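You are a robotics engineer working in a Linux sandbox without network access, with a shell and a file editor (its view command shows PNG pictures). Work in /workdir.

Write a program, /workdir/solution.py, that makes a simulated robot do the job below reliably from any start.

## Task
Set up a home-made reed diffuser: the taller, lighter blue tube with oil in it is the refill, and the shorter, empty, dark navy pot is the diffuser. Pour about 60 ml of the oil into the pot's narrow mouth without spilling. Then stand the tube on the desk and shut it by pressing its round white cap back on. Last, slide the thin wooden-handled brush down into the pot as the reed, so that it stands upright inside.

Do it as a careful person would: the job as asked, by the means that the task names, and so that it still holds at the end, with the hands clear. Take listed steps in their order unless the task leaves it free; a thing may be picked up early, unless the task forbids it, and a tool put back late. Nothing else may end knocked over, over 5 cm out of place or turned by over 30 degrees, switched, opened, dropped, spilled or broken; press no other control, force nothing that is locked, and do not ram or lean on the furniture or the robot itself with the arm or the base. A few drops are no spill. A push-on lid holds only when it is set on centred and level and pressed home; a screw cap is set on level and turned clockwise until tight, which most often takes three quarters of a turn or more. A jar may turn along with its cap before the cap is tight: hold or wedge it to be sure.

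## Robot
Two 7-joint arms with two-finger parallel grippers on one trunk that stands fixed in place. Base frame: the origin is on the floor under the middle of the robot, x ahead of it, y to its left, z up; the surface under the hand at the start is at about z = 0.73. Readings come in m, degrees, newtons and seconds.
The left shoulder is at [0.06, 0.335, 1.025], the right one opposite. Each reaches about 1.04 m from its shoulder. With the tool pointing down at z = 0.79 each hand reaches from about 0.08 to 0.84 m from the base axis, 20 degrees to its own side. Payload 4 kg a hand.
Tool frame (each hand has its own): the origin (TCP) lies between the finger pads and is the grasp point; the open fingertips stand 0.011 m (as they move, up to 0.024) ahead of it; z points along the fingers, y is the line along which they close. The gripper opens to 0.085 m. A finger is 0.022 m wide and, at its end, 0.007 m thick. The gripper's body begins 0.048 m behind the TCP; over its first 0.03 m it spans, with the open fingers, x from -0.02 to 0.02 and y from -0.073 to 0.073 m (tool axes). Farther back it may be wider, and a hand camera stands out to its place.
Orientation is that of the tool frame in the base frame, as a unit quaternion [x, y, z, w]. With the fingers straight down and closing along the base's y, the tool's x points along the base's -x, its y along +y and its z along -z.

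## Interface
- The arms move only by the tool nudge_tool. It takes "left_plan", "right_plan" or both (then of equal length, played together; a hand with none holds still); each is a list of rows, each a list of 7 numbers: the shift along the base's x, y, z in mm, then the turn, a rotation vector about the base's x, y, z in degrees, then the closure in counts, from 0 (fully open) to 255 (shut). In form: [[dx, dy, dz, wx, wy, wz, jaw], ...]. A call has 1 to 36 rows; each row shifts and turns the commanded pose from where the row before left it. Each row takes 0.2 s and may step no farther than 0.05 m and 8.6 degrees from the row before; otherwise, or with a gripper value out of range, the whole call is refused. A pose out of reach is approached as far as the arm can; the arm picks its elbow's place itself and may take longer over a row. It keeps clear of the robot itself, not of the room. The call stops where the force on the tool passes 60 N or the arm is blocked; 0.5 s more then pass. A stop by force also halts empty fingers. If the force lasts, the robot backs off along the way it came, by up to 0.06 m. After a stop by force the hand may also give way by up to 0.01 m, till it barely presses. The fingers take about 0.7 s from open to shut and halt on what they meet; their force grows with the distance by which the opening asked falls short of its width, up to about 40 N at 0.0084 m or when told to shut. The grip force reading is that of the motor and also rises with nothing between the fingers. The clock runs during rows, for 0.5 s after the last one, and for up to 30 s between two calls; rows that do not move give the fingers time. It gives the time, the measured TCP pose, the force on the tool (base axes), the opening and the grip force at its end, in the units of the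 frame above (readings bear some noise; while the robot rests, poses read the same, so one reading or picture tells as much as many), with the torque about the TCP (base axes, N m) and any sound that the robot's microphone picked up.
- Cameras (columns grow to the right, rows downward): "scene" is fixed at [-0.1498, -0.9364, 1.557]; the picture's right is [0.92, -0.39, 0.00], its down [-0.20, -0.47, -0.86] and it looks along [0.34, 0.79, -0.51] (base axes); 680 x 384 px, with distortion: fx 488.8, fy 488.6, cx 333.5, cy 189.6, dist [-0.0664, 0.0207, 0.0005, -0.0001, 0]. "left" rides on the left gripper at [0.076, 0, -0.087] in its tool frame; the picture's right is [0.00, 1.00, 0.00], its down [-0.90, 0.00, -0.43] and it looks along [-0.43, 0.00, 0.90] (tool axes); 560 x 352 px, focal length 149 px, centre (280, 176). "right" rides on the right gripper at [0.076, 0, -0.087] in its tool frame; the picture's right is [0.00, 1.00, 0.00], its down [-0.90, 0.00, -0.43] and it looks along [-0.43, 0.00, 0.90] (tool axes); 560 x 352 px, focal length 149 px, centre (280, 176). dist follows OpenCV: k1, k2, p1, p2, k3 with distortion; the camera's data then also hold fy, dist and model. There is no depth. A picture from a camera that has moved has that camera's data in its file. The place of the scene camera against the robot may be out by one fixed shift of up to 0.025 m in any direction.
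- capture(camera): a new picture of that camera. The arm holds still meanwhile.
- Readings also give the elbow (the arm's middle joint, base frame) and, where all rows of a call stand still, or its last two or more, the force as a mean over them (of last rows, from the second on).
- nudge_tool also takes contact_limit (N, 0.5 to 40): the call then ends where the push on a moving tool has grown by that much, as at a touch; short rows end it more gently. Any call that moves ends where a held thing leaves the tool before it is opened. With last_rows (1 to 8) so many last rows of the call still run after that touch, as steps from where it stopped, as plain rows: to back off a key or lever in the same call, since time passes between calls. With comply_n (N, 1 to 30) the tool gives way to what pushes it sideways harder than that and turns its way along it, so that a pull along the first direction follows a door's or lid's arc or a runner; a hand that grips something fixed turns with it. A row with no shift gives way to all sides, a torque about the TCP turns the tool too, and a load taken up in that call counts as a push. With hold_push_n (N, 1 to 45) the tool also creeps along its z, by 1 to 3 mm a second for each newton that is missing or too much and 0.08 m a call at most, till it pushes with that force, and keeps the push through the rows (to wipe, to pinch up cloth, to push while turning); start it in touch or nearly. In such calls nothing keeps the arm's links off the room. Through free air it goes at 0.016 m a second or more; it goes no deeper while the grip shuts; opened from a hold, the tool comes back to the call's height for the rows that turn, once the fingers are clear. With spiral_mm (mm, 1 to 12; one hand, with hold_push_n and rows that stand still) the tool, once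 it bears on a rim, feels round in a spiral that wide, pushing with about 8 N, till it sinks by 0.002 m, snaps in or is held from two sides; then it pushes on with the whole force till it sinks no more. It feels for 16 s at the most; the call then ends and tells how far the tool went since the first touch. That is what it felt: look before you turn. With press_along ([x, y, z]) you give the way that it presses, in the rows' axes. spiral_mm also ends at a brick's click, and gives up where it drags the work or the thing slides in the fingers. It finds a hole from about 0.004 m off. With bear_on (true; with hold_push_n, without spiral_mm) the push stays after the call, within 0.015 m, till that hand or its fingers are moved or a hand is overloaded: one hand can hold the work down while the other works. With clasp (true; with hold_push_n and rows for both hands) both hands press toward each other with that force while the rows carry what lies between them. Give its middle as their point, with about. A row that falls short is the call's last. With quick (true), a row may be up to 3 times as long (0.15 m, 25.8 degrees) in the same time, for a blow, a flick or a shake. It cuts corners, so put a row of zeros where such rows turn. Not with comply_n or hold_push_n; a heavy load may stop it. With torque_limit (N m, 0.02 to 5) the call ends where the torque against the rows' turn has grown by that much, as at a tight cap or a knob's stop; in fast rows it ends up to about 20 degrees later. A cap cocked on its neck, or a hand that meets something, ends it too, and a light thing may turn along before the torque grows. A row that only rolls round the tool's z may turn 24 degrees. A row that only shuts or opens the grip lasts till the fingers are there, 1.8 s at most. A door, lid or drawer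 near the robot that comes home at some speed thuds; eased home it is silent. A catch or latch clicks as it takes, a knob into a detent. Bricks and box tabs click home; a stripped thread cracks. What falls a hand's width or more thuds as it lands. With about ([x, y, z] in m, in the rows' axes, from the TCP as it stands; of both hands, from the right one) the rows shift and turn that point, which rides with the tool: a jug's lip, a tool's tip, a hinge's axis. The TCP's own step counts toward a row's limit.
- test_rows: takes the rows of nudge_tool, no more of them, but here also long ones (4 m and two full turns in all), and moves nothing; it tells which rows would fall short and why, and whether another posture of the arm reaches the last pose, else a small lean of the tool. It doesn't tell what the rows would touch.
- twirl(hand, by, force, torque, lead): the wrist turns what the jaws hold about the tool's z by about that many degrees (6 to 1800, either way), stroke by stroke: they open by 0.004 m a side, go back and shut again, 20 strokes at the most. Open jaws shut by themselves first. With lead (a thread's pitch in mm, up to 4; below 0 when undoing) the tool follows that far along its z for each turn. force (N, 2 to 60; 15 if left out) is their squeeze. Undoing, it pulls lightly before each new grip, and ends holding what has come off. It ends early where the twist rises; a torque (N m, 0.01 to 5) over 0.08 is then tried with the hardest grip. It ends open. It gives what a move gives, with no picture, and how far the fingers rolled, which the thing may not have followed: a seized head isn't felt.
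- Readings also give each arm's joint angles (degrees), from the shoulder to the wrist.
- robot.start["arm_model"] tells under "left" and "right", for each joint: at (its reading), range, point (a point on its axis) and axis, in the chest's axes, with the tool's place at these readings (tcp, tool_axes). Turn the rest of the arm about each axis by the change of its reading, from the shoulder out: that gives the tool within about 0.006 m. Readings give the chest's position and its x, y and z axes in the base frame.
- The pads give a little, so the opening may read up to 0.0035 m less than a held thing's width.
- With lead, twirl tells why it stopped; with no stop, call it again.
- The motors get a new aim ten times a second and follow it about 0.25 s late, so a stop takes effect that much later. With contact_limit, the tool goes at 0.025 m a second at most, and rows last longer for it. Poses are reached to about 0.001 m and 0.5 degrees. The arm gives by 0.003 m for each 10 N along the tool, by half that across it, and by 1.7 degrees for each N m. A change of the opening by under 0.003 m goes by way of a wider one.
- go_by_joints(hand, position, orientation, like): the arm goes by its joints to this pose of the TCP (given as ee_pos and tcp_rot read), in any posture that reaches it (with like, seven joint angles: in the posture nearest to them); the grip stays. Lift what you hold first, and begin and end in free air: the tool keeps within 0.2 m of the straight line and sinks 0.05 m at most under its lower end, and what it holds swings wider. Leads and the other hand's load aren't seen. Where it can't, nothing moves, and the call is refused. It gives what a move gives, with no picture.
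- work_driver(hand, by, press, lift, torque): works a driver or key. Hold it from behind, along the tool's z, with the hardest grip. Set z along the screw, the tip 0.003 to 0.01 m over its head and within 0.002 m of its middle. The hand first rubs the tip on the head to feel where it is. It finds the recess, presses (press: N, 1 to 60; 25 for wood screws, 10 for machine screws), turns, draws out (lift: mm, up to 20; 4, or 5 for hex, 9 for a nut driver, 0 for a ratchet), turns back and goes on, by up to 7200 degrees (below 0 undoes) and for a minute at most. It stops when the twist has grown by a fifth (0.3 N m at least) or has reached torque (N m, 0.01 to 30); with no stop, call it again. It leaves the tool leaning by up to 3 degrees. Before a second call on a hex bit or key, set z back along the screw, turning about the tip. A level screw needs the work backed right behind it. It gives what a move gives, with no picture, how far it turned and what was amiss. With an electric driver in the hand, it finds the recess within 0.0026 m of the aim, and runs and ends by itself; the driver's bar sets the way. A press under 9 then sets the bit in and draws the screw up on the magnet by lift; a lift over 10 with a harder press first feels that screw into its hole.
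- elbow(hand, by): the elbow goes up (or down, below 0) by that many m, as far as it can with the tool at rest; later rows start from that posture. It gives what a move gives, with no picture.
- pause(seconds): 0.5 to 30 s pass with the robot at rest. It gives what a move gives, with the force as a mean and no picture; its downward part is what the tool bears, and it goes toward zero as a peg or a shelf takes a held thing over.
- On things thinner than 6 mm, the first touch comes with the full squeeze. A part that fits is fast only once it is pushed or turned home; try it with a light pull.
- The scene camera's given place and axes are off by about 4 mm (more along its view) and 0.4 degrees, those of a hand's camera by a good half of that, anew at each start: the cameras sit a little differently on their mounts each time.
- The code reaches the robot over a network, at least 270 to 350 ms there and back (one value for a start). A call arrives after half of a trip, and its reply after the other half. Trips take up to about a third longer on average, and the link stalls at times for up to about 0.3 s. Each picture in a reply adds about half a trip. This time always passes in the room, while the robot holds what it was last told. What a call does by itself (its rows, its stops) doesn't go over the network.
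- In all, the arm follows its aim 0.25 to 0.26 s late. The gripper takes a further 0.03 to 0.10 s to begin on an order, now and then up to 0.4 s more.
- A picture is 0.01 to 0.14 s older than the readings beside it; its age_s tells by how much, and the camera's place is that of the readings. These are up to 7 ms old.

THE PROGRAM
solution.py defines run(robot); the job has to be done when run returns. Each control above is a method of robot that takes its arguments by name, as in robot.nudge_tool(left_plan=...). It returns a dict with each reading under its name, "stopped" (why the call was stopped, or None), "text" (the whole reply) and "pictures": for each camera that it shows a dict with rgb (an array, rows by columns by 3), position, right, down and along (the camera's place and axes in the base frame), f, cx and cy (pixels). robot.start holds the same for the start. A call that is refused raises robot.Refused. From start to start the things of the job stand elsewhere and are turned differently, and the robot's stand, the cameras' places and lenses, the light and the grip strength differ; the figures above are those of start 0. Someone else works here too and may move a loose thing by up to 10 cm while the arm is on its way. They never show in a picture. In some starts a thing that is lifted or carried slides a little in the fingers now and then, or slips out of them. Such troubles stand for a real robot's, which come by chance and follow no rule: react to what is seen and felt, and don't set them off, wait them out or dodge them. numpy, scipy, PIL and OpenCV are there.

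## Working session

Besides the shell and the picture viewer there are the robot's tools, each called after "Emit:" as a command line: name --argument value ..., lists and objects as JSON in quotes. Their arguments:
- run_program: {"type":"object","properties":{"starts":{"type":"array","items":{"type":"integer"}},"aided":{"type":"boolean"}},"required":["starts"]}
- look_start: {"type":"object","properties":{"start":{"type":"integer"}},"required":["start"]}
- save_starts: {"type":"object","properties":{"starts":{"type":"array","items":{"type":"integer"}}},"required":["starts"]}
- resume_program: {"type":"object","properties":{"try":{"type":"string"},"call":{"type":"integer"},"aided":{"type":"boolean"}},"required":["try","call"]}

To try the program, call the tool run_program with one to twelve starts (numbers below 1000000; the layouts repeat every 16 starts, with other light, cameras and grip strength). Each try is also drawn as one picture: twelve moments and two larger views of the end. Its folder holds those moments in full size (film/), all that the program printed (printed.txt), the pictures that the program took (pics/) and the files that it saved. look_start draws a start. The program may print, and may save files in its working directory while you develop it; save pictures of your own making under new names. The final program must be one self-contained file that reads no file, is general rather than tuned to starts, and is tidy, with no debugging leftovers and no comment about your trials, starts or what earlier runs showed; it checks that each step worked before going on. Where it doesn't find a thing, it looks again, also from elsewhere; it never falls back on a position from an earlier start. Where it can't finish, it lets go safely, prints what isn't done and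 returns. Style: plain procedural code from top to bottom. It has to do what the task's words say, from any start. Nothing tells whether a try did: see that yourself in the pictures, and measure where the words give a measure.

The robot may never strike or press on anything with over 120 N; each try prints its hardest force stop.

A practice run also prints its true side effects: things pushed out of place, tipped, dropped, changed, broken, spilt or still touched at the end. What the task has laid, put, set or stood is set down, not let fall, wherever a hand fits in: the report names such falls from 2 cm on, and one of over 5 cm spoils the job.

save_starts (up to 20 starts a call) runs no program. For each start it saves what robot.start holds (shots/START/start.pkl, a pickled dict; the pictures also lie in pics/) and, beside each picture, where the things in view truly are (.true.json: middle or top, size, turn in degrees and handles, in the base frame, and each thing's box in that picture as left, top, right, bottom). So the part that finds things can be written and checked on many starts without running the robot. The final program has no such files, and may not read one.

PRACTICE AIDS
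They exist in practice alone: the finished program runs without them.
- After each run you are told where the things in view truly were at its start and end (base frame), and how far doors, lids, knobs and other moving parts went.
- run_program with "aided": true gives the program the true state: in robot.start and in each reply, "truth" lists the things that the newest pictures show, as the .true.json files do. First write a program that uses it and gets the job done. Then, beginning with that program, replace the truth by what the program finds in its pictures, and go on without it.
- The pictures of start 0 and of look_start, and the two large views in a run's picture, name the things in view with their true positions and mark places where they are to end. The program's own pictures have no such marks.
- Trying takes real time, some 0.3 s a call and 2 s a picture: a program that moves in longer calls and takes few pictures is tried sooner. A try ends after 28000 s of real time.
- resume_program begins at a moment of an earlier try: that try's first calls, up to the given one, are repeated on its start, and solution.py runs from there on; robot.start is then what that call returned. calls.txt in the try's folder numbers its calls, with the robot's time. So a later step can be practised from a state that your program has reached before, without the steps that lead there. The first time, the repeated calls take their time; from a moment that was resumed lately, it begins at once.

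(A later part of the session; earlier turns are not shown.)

View /workdir/dev/v.png

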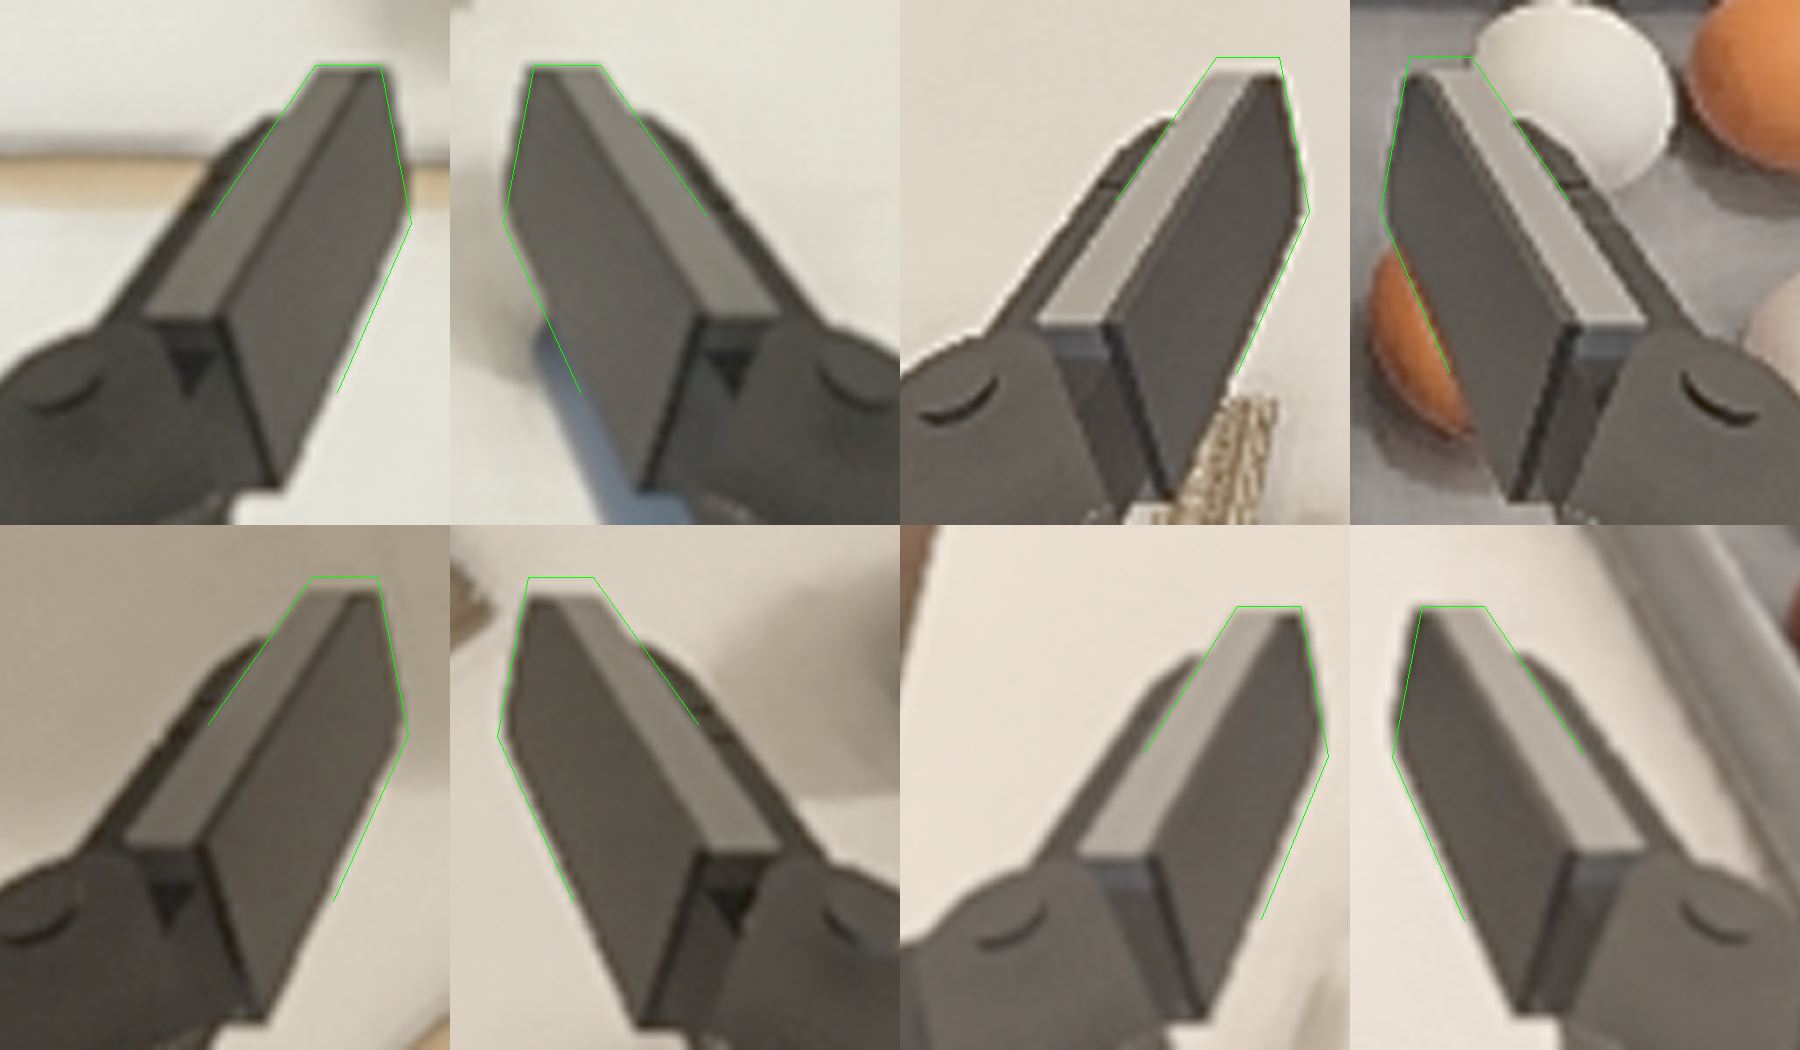

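```bash
cd /workdir && ls -la . dev runs && cat dev/p1.py
```

```text
.:
total 36
drwxr-xr-x  7 agent agent 4096 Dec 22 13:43 .
drwxr-xr-x 22 root  root  4096 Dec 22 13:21 ..
drwxr-xr-x  2 agent agent 4096 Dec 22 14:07 dev
drwxr-xr-x  2 agent agent 4096 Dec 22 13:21 pics
drwxr-xr-x 11 agent agent 4096 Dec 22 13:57 runs
drwxr-xr-x 34 agent agent 4096 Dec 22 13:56 shots
-rw-r--r--  1 agent agent 2423 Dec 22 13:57 solution.py
drwxr-xr-x  3 agent agent 4096 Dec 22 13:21 start0

dev:
total 15992
drwxr-xr-x 2 agent agent    4096 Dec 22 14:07 .
drwxr-xr-x 7 agent agent    4096 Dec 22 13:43 ..
-rw-r--r-- 1 agent agent    1740 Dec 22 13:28 base.py
-rw-r--r-- 1 agent agent    1407 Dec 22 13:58 c1.py
-rw-r--r-- 1 agent agent    1013 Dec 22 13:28 e1.py
-rw-r--r-- 1 agent agent    2445 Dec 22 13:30 e2.py
-rw-r--r-- 1 agent agent    3301 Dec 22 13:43 e3.py
-rw-r--r-- 1 agent agent     683 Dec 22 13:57 e4.py
-rw-r--r-- 1 agent agent    3384 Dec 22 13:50 e5.py
-rw-r--r-- 1 agent agent    3676 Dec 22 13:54 e6.py
-rw-r--r-- 1 agent agent     651 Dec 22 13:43 g1.py
-rw-r--r-- 1 agent agent    1474 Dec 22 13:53 k1.py
-rw-r--r-- 1 agent agent    1237 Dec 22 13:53 k2.py
-rw-r--r-- 1 agent agent     715 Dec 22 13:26 ls.py
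-rw-r--r-- 1 agent agent 2215480 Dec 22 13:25 m_left0.png
-rw-r--r-- 1 agent agent 2244765 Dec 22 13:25 m_left1.png
-rw-r--r-- 1 agent agent 2300105 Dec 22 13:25 m_right0.png
-rw-r--r-- 1 agent agent 2254945 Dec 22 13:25 m_right1.png
-rw-r--r-- 1 agent agent 2974010 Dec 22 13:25 m_scene0.png
-rw-r--r-- 1 agent agent 2895728 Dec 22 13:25 m_scene1.png
-rw-r--r-- 1 agent agent     457 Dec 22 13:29 mont.py
-rw-r--r-- 1 agent agent   11734 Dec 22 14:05 p1.py
-rw-r--r-- 1 agent agent    1229 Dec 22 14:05 t1.py
-rw-r--r-- 1 agent agent     728 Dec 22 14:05 t2.py
-rw-r--r-- 1 agent agent     996 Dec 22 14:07 t3.py
-rw-r--r-- 1 agent agent    1091 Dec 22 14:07 t4.py
-rw-r--r-- 1 agent agent 1387971 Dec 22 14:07 v.png

runs:
total 44
drwxr-xr-x 11 agent agent 4096 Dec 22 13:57 .
drwxr-xr-x  7 agent agent 4096 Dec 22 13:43 ..
drwxr-xr-x  4 agent agent 4096 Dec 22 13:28 002_start0
drwxr-xr-x  4 agent agent 4096 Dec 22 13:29 003_start0
drwxr-xr-x  4 agent agent 4096 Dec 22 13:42 004_start3
drwxr-xr-x  4 agent agent 4096 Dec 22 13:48 005_start3
drwxr-xr-x  4 agent agent 4096 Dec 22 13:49 006_start3
drwxr-xr-x  4 agent agent 4096 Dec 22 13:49 007_start3
drwxr-xr-x  4 agent agent 4096 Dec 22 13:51 008_start19
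drwxr-xr-x  4 agent agent 4096 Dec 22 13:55 009_start10
drwxr-xr-x  4 agent agent 4096 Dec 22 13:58 011_start10
"""Sets up a reed diffuser: pours 60 ml from the tube into the pot, caps the tube, stands the brush in the pot.

Everything is found with the two hand cameras. A pose of a hand is (x, y, z, heading, pitch): the fingers
close along a level line, the camera is on top or leads along the heading, and the tool points down by pitch.
"""
from types import SimpleNamespace

import cv2
import numpy as np
from scipy.ndimage import map_coordinates
from scipy.optimize import least_squares
from scipy.spatial.transform import Rotation

# The desk and the sizes of the things, in metres.
DESK = 0.73
RADIUS = {"tube": 0.0245, "pot": 0.026, "cap": 0.028}
HEIGHT = {"tube": 0.135, "pot": 0.110, "cap": 0.022}
TUBE_BORE = 0.0215
POT_FLOOR = 0.006
BRUSH_HALF = 0.098
BRUSH_AXIS = 0.005

UP = np.array([0.0, 0.0, 1.0])


class Trouble(Exception):
    """A step did not work out and has to be begun again."""


# ---------------------------------------------------------------- geometry

def level(heading):
    """The level unit vector(s) along a heading in degrees."""
    angle = np.radians(heading)
    return np.stack([np.cos(angle), np.sin(angle), np.zeros_like(angle)], -1)


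def above(place, height):
    """The point(s) so high over a place on the desk."""
    xy = np.asarray(place, float)[..., :2]
    return np.concatenate([xy, np.full_like(xy[..., :1], DESK + height)], -1)


def unit(vector):
    return vector / np.maximum(np.linalg.norm(vector, axis=-1, keepdims=True), 1e-12)


def grid(*axes):
    """All combinations of the given values, one to a row."""
    return np.stack(np.meshgrid(*axes, indexing="ij"), -1).reshape(-1, len(axes))


def span(half, step):
    return np.arange(-half, half + step / 2, step)


def spokes(count, axis=UP):
    """Unit vectors all round an axis."""
    first = unit(np.cross(axis, np.eye(3)[np.argmin(np.abs(axis))]))
    return level(np.arange(count) * 360 / count) @ np.array([first, np.cross(axis, first), axis])


# ---------------------------------------------------------------- pictures

def prepare(raw, tcp, tool, opening, mount):
    """A picture in colours relative to the white desk, with the camera's and the tool's pose."""
    rgb = raw["rgb"].astype(np.float32)
    upper = rgb[:len(rgb) * 4 // 7].reshape(-1, 3)
    light = upper.sum(1)
    low, high = np.percentile(light, [75, 90])
    rgb = cv2.GaussianBlur(rgb / np.median(upper[(light >= low) & (light <= high)], 0), (0, 0), 0.6)
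    red, green, blue = np.moveaxis(rgb, 2, 0)
    warmth = (red - blue) / (red + blue + 0.1)
    grey = rgb.mean(2)
    neutral = (warmth > np.where(grey > 0.85, -0.06, -0.02)) & (warmth < 0.075)
    white = (grey > 0.5) & neutral & (np.abs(2 * green - red - blue) < 0.1)
    return SimpleNamespace(
        rgb=rgb, grey=grey, white=white.astype(np.float32),
        blue=np.clip(-warmth / 0.08 - 0.4, 0, 1) * (grey < 0.8),
        dark=np.clip((0.78 - grey) / 0.2, 0, 1) * np.clip(1.5 - warmth / 0.03, 0, 1),
        wood=np.clip(warmth / 0.07 - 0.6, 0, 1),
        ink=cv2.morphologyEx(grey, cv2.MORPH_BLACKHAT, np.ones((5, 5))),
        eye=raw["position"] + tool @ mount, axes=np.array([raw["right"], raw["down"], raw["along"]]),
        f=raw["f"], centre=np.array([raw["cx"], raw["cy"]]) - 0.5, tcp=tcp, tool=tool, opening=opening)


def project(pic, points):
    seen = (points - pic.eye) @ pic.axes.T
    return seen[..., :2] / np.maximum(seen[..., 2:], 1e-4) * pic.f + pic.centre


def pixels(layer, uv):
    return map_coordinates(layer, [uv[..., 1], uv[..., 0]], order=1)


def sample(pic, layer, points):
    """What a layer of the picture shows at points of the room; 0 outside the picture."""
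    return pixels(layer, project(pic, points))


def fit_edges(pics, outline, guess, spread, reaches=(4, 2, 1.5)):
    """Fits outline(pic, values) -> (points, tangents, visible) to the edges in the pictures.

    Returns the values and the share of the visible outline that lies on an edge.
    """
    values = guess = np.array(guess, float)
    for reach in reaches:
        steps, matches = span(reach, 0.125), []
        for pic in pics:
            points, tangents, visible = outline(pic, values)
            uv = project(pic, points)
            normal = unit(project(pic, points + 1e-4 * tangents) - uv)[:, ::-1] * [1, -1]
            visible = visible & np.all((uv > reach + 2) & (uv < 2 * pic.centre - reach - 2), axis=1)
            uv, normal = uv[visible], normal[visible]
            line = uv[:, None] + normal[:, None] * steps[:, None]
            half = 0.75 * normal[:, None]
            contrast = np.linalg.norm([pixels(pic.rgb[..., c], line + half) - pixels(pic.rgb[..., c], line - half)
                                       for c in range(3)], axis=0)
            peaks = np.zeros_like(contrast)
            middle = contrast[:, 1:-1]
            peaks[:, 1:-1] = middle * ((middle >= contrast[:, :-2]) & (middle >= contrast[:, 2:]))
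            near = np.abs(steps - steps[peaks.argmax(1), None]) <= 1
            top = np.maximum(contrast - 0.85 * peaks.max(1, keepdims=True), 0) * near + 1e-9
            edge = uv + normal * (top @ steps / top.sum(1))[:, None]
            matches.append((pic, visible, edge, normal, np.clip(peaks.max(1) / 0.15, 0, 1)))
        weights = np.concatenate([match[-1] for match in matches])
        if len(weights) < 8:
            return values, 0.0

        def misses(trial):
            return np.concatenate([((project(pic, outline(pic, trial)[0][visible]) - edge) * normal).sum(1)
                                   for pic, visible, edge, normal, _ in matches])

        values = least_squares(lambda trial: np.r_[misses(trial) * weights, 0.3 * (trial - guess) / spread],
                               values, x_scale=spread, loss="cauchy", f_scale=reach / 4).x
    return values, float(np.mean((np.abs(misses(values)) < 0.9) & (weights > 0.2)))


def fit_mount(pics):
    """How far the camera sits off its given place (tool axes), from the edges of the open fingertips."""
    def fingertips(pic, shift):
        inner, outer = pic.opening / 2, pic.opening / 2 + 0.007
        corners = np.array([(-0.011, inner, -0.012), (-0.011, inner, 0.011), (0.011, inner, 0.011),
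                            (0.011, outer, 0.011), (0.011, outer, -0.012)])
        sides = np.repeat(np.diff(corners, axis=0), 8, 0)
        points = np.repeat(corners[:-1], 8, 0) + sides * np.tile(np.linspace(0.2, 0.8, 8), 4)[:, None]
        points, sides = (np.vstack([part, part * [1, -1, 1]]) for part in (points, sides))
        return pic.tcp + (points - shift) @ pic.tool.T, sides @ pic.tool.T, np.ones(len(points), bool)

    guesses = grid(span(0.003, 0.003), span(0.003, 0.003), [0])
    return max((fit_edges(pics, fingertips, guess, 0.005, (3, 1.5)) for guess in guesses), key=lambda fit: fit[1])


# ---------------------------------------------------------------- finding things on the desk

def vessel_scores(pic, name, places):
    """How much the picture looks as if the tube or the pot stood at each place."""
    radius, height = RADIUS[name], HEIGHT[name]
    foot = above(places, 0)[:, None]
    away = unit((foot - pic.eye) * [1, 1, 0]) * radius
    aside = np.cross(UP, away)
    axis = foot + np.linspace(0.1, 1, 6)[:, None] * height * UP
    top = axis[:, -1:]
    inside = np.concatenate([axis + 0.7 * aside, axis - 0.7 * aside, top + 0.85 * radius * spokes(10),
                             foot - 0.6 * away], 1)
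    outside = np.concatenate([axis[:, 1::2] + 1.5 * aside, axis[:, 1::2] - 1.5 * aside, top + 1.35 * away,
                              top + away + aside, top + away - aside, foot - 1.6 * away], 1)
    inside, outside = project(pic, inside), project(pic, outside)
    blueness = pixels(pic.blue, inside)
    red, green, blue = ((pixels(pic.rgb[..., c], inside) * blueness).sum(1) for c in range(3))
    hue = (green - red) / np.maximum(blue - red, 1e-6)
    fits = (hue > 0.2) & (hue < 0.75) if name == "tube" else np.abs(hue) < 0.2
    shape = sum(pixels(layer, inside).mean(1) - pixels(layer, outside).mean(1) for layer in (pic.blue, pic.dark))
    return shape / 2 * fits * np.minimum(blueness.mean(1) / 0.25, 1)


def cap_scores(pic, places):
    """How much each place looks like the cap: a printed white disc that is lighter than its edge."""
    top, ring = above(places, HEIGHT["cap"])[:, None], RADIUS["cap"] * spokes(20)
    inner, outer = sample(pic, pic.grey, top + 0.84 * ring), sample(pic, pic.grey, top + 1.13 * ring)
    edge = np.tanh((inner - outer) / (inner + 0.01) / 0.05).mean(1)
    white = sample(pic, pic.white, top + 0.8 * ring).mean(1)
    around = sample(pic, pic.white, top + 2.2 * ring).mean(1)
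    label = top + np.vstack([0.15 * ring[::4], 0.35 * ring[::2]])
    ink = sample(pic, pic.ink, label).mean(1) - np.median(sample(pic, pic.ink, top + 0.7 * ring[::2]), 1)
    return edge * white * np.minimum(around / 0.55, 1) * np.clip(0.4 + ink / 0.02, 0.3, 1)


def brush_scores(pic, places):
    """How much each (x, y, heading of the bristles) looks like the brush: a wooden strip, a ferrule, dark bristles."""
    middle = above(places, BRUSH_AXIS)[:, None]
    along, aside = level(places[:, 2])[:, None], level(places[:, 2] + 90)[:, None]

    def mean(layer, stations, offsets):
        steps = grid(stations, offsets) / 1000
        return sample(pic, layer, middle + steps[:, :1] * along + steps[:, 1:] * aside).mean(1)

    handle = np.linspace(-92, 50, 10)
    wood = mean(pic.wood, handle, [-2.5, 2.5]) - mean(pic.wood, handle, [-13, 13])
    desk = np.minimum(mean(pic.white, handle[::2], [-22, 22]) / 0.7, 1)
    tip = mean(pic.wood, [-95, -90], [0]) - mean(pic.wood, [-101, -106], [0])
    ferrule = mean(pic.wood, [46, 52], [-3, 3]) - mean(pic.wood, [59, 65], [-3, 3])
    bristles = mean(pic.grey, [80, 90], [-17, 17]) - mean(pic.grey, [78, 86, 94], [-5, 5])
    return desk * wood * (0.5 + 0.15 * tip + 0.15 * ferrule + 0.2 * np.tanh(bristles / 0.2))


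def scores(pics, name, places):
    """The score of each place in the two pictures that show the thing best."""
    marks = [brush_scores(pic, places) if name == "brush" else cap_scores(pic, places) if name == "cap"
             else vessel_scores(pic, name, places) for pic in pics]
    return np.sort(marks, 0)[-2:].mean(0)


def likely_places(pic, name, places):
    """Those of the places that have about the thing's colour; for the brush, each with all headings."""
    if name == "brush":
        points = above(places, BRUSH_AXIS)
        around = sample(pic, pic.white, points[:, None] + 0.024 * spokes(8)).mean(1)
        places = places[np.argsort(-sample(pic, pic.wood, points) * (around > 0.55))[:500]]
        return np.c_[np.repeat(places, 60, 0), np.tile(np.arange(0, 360, 6), len(places))]
    layer, height = (pic.white, HEIGHT[name]) if name == "cap" else (pic.blue, 0.9 * HEIGHT[name])
    share = sample(pic, layer, above(places, height)[:, None] + 0.8 * RADIUS[name] * spokes(4)).mean(1)
    return places[share >= (0.7 if name == "cap" else 0.2) * share.max()]


def search(pics, name, middle=(0.48, 0.0), half=(0.32, 0.6)):
    """The best place for a thing within a rectangle of the desk, and its score (1 at best)."""
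    field = grid(span(half[0], 0.004), span(half[1], 0.004)) + middle[:2]
    leads = []
    for pic in pics:
        places = likely_places(pic, name, field)
        leads.extend(places[np.argsort(-scores([pic], name, places))[:12]])
    nudges = grid(span(0.004, 0.002), span(0.004, 0.002), *([span(3, 1.5)] if name == "brush" else []))
    for size in (1, 0.5, 0.25):
        places = np.vstack([lead + size * nudges for lead in leads])
        marks = scores(pics, name, places)
        leads = places[np.argsort(-marks)[:2]]
    return leads[0], marks.max()
```

```bash
cd /workdir && cat dev/base.py && echo ------- && cat dev/e6.py && echo ------ && cat dev/k1.py && echo ----- && cat dev/t1.py dev/t3.py dev/g1.py dev/c1.py dev/mont.py
```

```text
import numpy as np, pickle, json, time
from scipy.spatial.transform import Rotation as Rot
S = {}
def note(r):
    if 'left_ee_pos' in r: S['r'] = r
    for t in r.get('truth', []) or []:
        if 'centre' in t: S.setdefault('T', {})[t['name']] = t
    return r
def pose(h):
    r = S['r']; return np.array(r[h+'_ee_pos']), Rot.from_quat(r[h+'_tcp_rot']).as_matrix()
def tool(yaw, pitch):
    """yaw: heading of the camera side/approach; pitch: down from level"""
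    a, p = np.radians(yaw), np.radians(pitch)
    d = np.array([np.cos(a), np.sin(a), 0]); up = np.array([0, 0, 1.])
    z = d*np.cos(p) - up*np.sin(p); x = d*np.sin(p) + up*np.cos(p)
    return np.column_stack([x, np.cross(z, x), z])
JAW = {'left': 0, 'right': 0}
def move(robot, h, p=None, R=None, jaw=None, step=0.03, turn=6, **kw):
    p0, R0 = pose(h)
    p = p0 if p is None else np.array(p); R = R0 if R is None else R
    if jaw is not None: JAW[h] = jaw
    w = np.degrees(Rot.from_matrix(R @ R0.T).as_rotvec())
    n = int(max(1, np.ceil(np.linalg.norm(p-p0)/step), np.ceil(np.linalg.norm(w)/turn)))
    rows = [[*((p-p0)*1000/n), *(w/n), JAW[h]]]*n
    rows = [[float(v) for v in r] for r in rows]
    for i in range(0, n, 36):
        r = note(robot.nudge_tool(**{h+'_plan': rows[i:i+36]}, **kw))
        if r['stopped']: print('STOP', r['stopped']); break
    p1, R1 = pose(h)
    print('move', h, 't', r['time_s'], 'err mm', np.round((p1-p)*1000, 1), 'deg', round(np.degrees(Rot.from_matrix(R @ R1.T).magnitude()), 2), 'q', r[h+'_joint angles'], 'w', r[h+'_grip_width'], 'F', r[h+'_wrist_force'], list(r.get('pictures', {})))
    return r
def snap(robot, c, name):
    r = note(robot.capture(camera=c))
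    pickle.dump(r, open(name+'.pkl', 'wb'))
    return r
-------
def extra(r): print('     ', [l[:250] for l in r['text'].split('\n') if not l.startswith(('left', 'right_', 'right j', 'chest', 'time'))], [k for k in r if not k.startswith(('left','right','chest'))])
def tr(n): t = S['T'][n]; print('   TRUE', n, t['centre'], t['yaw'], t['tilt'], t['foot_top_z'])
def run(robot):
    note(robot.start)
    T = S['T']
    tube = np.array(T['ball tube']['centre']); pot = np.array(T['brush pot']['centre'])
    print(robot.test_rows(right_plan=[[100, 0, -100, 0, 0, 30, 0], [0, 50, 0, 0, 0, 0, 0]]))
    print(robot.test_rows(right_plan=[[100, 0, -100, 0, 0, 30, 0], [500, 50, 0, 0, 0, 0, 0]]))
    print(robot.test_rows(right_plan=[[70, 310, -20, 0, 0, 0, 0]]))
    r = note(robot.go_by_joints(hand='left', position=[0.3, 0.55, 1.1], orientation=list(Rot.from_matrix(tool(40, 90)).as_quat()), like=[-40, 0, 0, 90, 0, 90, 0])); extra(r); print(r['time_s'], r['left_ee_pos'], r['left_joint angles'])
    R = tool(80, 30); g = np.array([tube[0], tube[1], 0.803])
    c = g - 0.10*R[:, 2] + [0, 0, 0.12]
    move(robot, 'right', c, R, turn=8)
    for d, still in (([0,0,0],3), ([.1,0,0],0), ([.1,0,0],0), ([0,.5,0],0), ([0,-.5,0],0), ([1,0,0],0), ([-1,0,0],0), ([0,0,-5],0), ([0,0,0],3), ([0,0,-5],4), ([0,0,-5],4),([0,0,-5],0), ([20,0,0],0), ([0,0,0],3), ([-20,0,0],4)):
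        r = note(robot.nudge_tool(right_plan=[d+[0,0,0,0]]+[[0]*7]*still)); c = c + np.array(d)/1000
        print(d, still, r['time_s'], np.round((pose('right')[0]-c)*1000, 1), np.round(np.degrees(Rot.from_matrix(pose('right')[1] @ R.T).as_rotvec()), 2))
    move(robot, 'right', g - 0.07*R[:, 2], R); snap(robot, 'right', 'pre')
    move(robot, 'right', g, R, step=0.015); snap(robot, 'right', 'at')
    r = move(robot, 'right', jaw=255); snap(robot, 'right', 'grip')
    move(robot, 'right', g + [0, 0, 0.05], R, step=0.01); snap(robot, 'right', 'lift'); tr('ball tube')
    if T['ball tube']['centre'][2] < 0.84: return
    d = tool(80, 0)[:, 2]
    lip = R.T @ (np.array([0, 0, 0.062]) + 0.0245*d)
    def at(th):
        Rt = tool(80, 30 + th)
        h = max(min(0.04, 0.007 + 0.022/np.tan(np.radians(max(th, 5)))), 0.135*np.cos(np.radians(th)) - 0.06)
        L = np.array([pot[0], pot[1], 0.84 + h]) - 0.004*d
        return L - Rt @ lip, Rt
    p, Rt = at(25)
    move(robot, 'right', p - 0.06*d, Rt, step=0.015, turn=2); snap(robot, 'right', 'near')
    move(robot, 'right', p, Rt, step=0.01); snap(robot, 'right', 'p25'); tr('ball tube')
    for th, rate in ((38, 2), (52, 2), (61, 1), (67, 0.7), (71, 0.5)):
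        p, Rt = at(th)
        r = move(robot, 'right', p, Rt, turn=rate); extra(r)
        snap(robot, 'right', 'p%d' % th); tr('ball tube')
    for k in range(4):
        note(robot.pause(seconds=1.5)); snap(robot, 'right', 'h%d' % k)
    tr('ball tube')
    for th in (55, 40, 25):
        p, Rt = at(th); move(robot, 'right', p, Rt, turn=4)
    snap(robot, 'right', 'back')
    p, Rt = at(0)
    move(robot, 'right', p - 0.06*d, R, step=0.015, turn=3); snap(robot, 'right', 'after')
    move(robot, 'right', g + [0, 0, 0.05], R, step=0.015)
    print(np.mean([note(robot.pause(seconds=30))['right_mean force'] for _ in range(2)], 0)); snap(robot, 'right', 'after2')
    move(robot, 'right', g + [0, 0, 0.01], R, step=0.015)
    r = move(robot, 'right', g - [0, 0, 0.005], R, step=0.002, contact_limit=3)
    snap(robot, 'right', 'set')
    move(robot, 'right', jaw=0)
    move(robot, 'right', g - 0.07*R[:, 2], R, step=0.015)
    move(robot, 'right', g - 0.07*R[:, 2] + [0, 0, 0.12], R)
    D = tool(90, 90)
    move(robot, 'right', [pot[0], pot[1]-0.076, 0.93], D); move(robot, 'right', [pot[0], pot[1]-0.076, 0.82], D); snap(robot, 'right', 'pot')
------
import pickle,numpy as np,re,sys
sys.path.insert(0,'dev')
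from base import tool
from scipy.spatial.transform import Rotation as Rot
d=pickle.load(open('shots/3/start.pkl','rb'))
def fk(h,q):
    m=d['arm_model'][h]; R=np.eye(3); t=np.zeros(3); P=[];A=[]
    for p,a,dq in zip(m['point'],m['axis'],np.radians(np.array(q)-m['at'])):
        p=np.array(p);a=np.array(a);a=a/np.linalg.norm(a)
        P.append(R@p+t);A.append(R@a)
        r=Rot.from_rotvec(a*dq).as_matrix(); t=R@(p-r@p)+t; R=R@r
    p=R@m['tcp']+t; c=np.array(d['chest position'])
    J=np.vstack([np.cross(A,p-np.array(P)).T,np.array(A).T])
    return p+c,R@np.array(m['tool_axes']).T,J,np.array(P)+c
np.set_printoptions(precision=1,suppress=True,linewidth=160)
for run,s in (('005_start3',3),('008_start19',19)):
  d=pickle.load(open(f'shots/{s}/start.pkl','rb'))
  for h in ('left','right'):
    Q=[d[h+'_joint angles']]+[eval(m) for m in re.findall(r'move %s .* q (\[[^\]]*\])'%h,open(f'runs/{run}/printed.txt').read())]
    for a,b in zip(Q,Q[1:]):
        if np.abs(np.array(a)-b).max()<15: continue
        p0,R0,_,_=fk(h,a);p1,R1,_,P=fk(h,b); q=np.array(a,float); w=Rot.from_matrix(R1@R0.T).as_rotvec()
        for u in np.linspace(0,1,40):
            for _ in range(2):
                p,R,J,_=fk(h,q); e=np.r_[p0+u*(p1-p0)-p,Rot.from_matrix(Rot.from_rotvec(w*u).as_matrix()@R0@R.T).as_rotvec()]
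                q+=np.degrees(np.linalg.pinv(J)@e)
        print(h[0],np.array(b),q-b,round(P[3][2],2))
-----
import sys,pickle,time; sys.path.insert(0,'dev')
from p1 import *
from c1 import truth
np.set_printoptions(precision=1,suppress=True,linewidth=200)
N={'tube':'ball tube','pot':'brush pot','cap':'ball tube cap','brush':'dusting brush'}
def getpic(d,h,mount=np.zeros(3)):
    return prepare(d['pictures'][h],np.array(d[h+'_ee_pos']),Rotation.from_quat(d[h+'_tcp_rot']).as_matrix(),d[h+'_grip_width'],mount)
if __name__=='__main__':
  t0=time.time();A={}
  for s in range(32):
    d=pickle.load(open(f'shots/{s}/start.pkl','rb'));T=truth(s);o=''
    P=[getpic(d,h) for h in ('left','right')]
    for n in N:
        x,sc=search(P,n);e=np.linalg.norm(x[:2]-T[N[n]][:2])*1000
        f=grid(span(.32,.004),span(.6,.004))+(.48,0);f=f[np.linalg.norm(f-T[N[n]][:2],axis=1)>(.16 if n=='brush' else .05)]
        w1=w2=0
        for p in P:
            c=likely_places(p,n,f);m=scores([p],n,c);w1=max(w1,m.max());w2=max(w2,scores(P,n,c[np.argsort(-m)[:200]]).max())
        A.setdefault(n,[]).append((sc,e,w1,w2,min(search([p],n,x,(.01,.01))[1] for p in P)))
  np.set_printoptions(precision=2)
  for n in N: print(n,'score,err,false1,false2,single: min',np.min(A[n],0),'med',np.median(A[n],0),'max',np.max(A[n],0))
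  print(time.time()-t0)
import sys,glob,json; sys.path.insert(0,'dev')
from t1 import *
CAM=np.array([[0,1,0],[-.9020,0,-.4318],[-.4318,0,.9020]])
def filepic(f,opening=0.0852,mount=np.zeros(3)):
    r={k:np.array(v) if isinstance(v,list) else v for k,v in json.load(open(f[:-4]+'.json')).items()};r['rgb']=cv2.imread(f)[...,::-1]
    tool=np.array([r['right'],r['down'],r['along']]).T@CAM
    return prepare(r,r['position']-tool@[.0755,0,-.0866],tool,opening,mount)
if __name__=='__main__':
  for s in range(6):
    d=pickle.load(open(f'shots/{s}/start.pkl','rb'))
    for h in ('left','right'):
        p=getpic(d,h);print(s,h,p.tool.T@(p.eye-p.tcp)*1000,np.degrees(Rotation.from_matrix(p.axes@p.tool@CAM.T).as_rotvec()).round(2).tolist(),p.opening)
  for run,k in (('003_start0',[0,1,2,3,4]),('004_start3',[0,1,2,10]),('008_start19',[0,1,11,19]),('009_start10',[0,1,2])):
    F=sorted(glob.glob(f'runs/{run}/pics/*right.png'))
    for i in k:
        m,sup=fit_mount([filepic(F[i])]);print(run,i,m*1000,round(sup,2))
import pickle,numpy as np,cv2
def load(run,n): 
    r=pickle.load(open(f'runs/{run}/{n}.pkl','rb')); return list(r['pictures'].values())[0], {t['name']:t for t in r.get('truth',[]) if 'centre' in t}
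if __name__=='__main__':
    ims=[]
    for n in ['lift','p40','p50','p60','after','set']:
        p,T=load('004_start3',n); print(n,T['ball tube'])
        ims.append(cv2.resize(p['rgb'][70:270,210:350],None,fx=4,fy=4,interpolation=cv2.INTER_CUBIC))
    M=np.vstack([np.hstack(ims[:3]),np.hstack(ims[3:])])
    M=(255*(M/255.)**0.7).astype(np.uint8)
    cv2.imwrite('dev/v.png',cv2.resize(M[...,::-1],None,fx=0.8,fy=0.8,interpolation=cv2.INTER_AREA))
import pickle,json,numpy as np,cv2
np.set_printoptions(precision=2,suppress=True,linewidth=200)
def truth(s):
    T={}
    for k in (s,s%16,s%16+16):
      for c in ['scene','left','right']:
        for t in json.load(open(f'shots/{k}/pics/000_{c}.true.json'))['things']:
            if 'centre' in t: T.setdefault(t['name'],np.array(t['centre']))
    T['ball tube cap']=T['dusting brush']+[-.05,.072,.007]
    return T
def proj(p,X):
    v=X-p['position'];z=v@p['along'];return np.stack([v@p['right']/z*p['f']+p['cx']-.5,v@p['down']/z*p['f']+p['cy']-.5],-1)
if __name__=='__main__':
  tiles=[]
  for s in range(0,32,2):
    d=pickle.load(open(f'shots/{s}/start.pkl','rb'));T=truth(s);p=d['pictures']['right'];im=p['rgb'].astype(np.float32)
    top=im[:200].reshape(-1,3);L=top.sum(1);lo,hi=np.percentile(L,[70,85]);desk=np.median(top[(L>=lo)&(L<=hi)],0)
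    o=[]
    for n,off in (('ball tube',[0,0,0]),('brush pot',[0,0,0]),('dusting brush',[0,0.02,0])):
        u=proj(p,T[n]+off).round().astype(int);o.append(im[min(max(u[1],0),351),min(u[0],559)]/desk)
    print(s,desk,*o)
    g=np.stack(np.meshgrid(np.arange(-.12,.1,.001),np.arange(-.13,.15,.001),[0.01],indexing='ij'),-1)[:,:,0]+T['dusting brush'];u=proj(p,g).astype(np.float32)
    tiles.append(cv2.remap(p['rgb'],u[...,0],u[...,1],cv2.INTER_CUBIC))
  cv2.imwrite('dev/v.png',np.vstack([np.hstack(tiles[i:i+4]) for i in range(0,16,4)])[...,::-1])
import sys
from PIL import Image
# usage: mont.py out cols scale files...
out,cols,sc=sys.argv[1],int(sys.argv[2]),float(sys.argv[3])
ims=[Image.open(f).convert('RGB') for f in sys.argv[4:]]
ims=[m.resize((int(m.width*sc),int(m.height*sc)),Image.BICUBIC) for m in ims]
w=max(m.width for m in ims);h=max(m.height for m in ims)
M=Image.new('RGB',(cols*w,((len(ims)+cols-1)//cols)*h))
for i,m in enumerate(ims): M.paste(m,((i%cols)*w,(i//cols)*h))
M.save(out)
```

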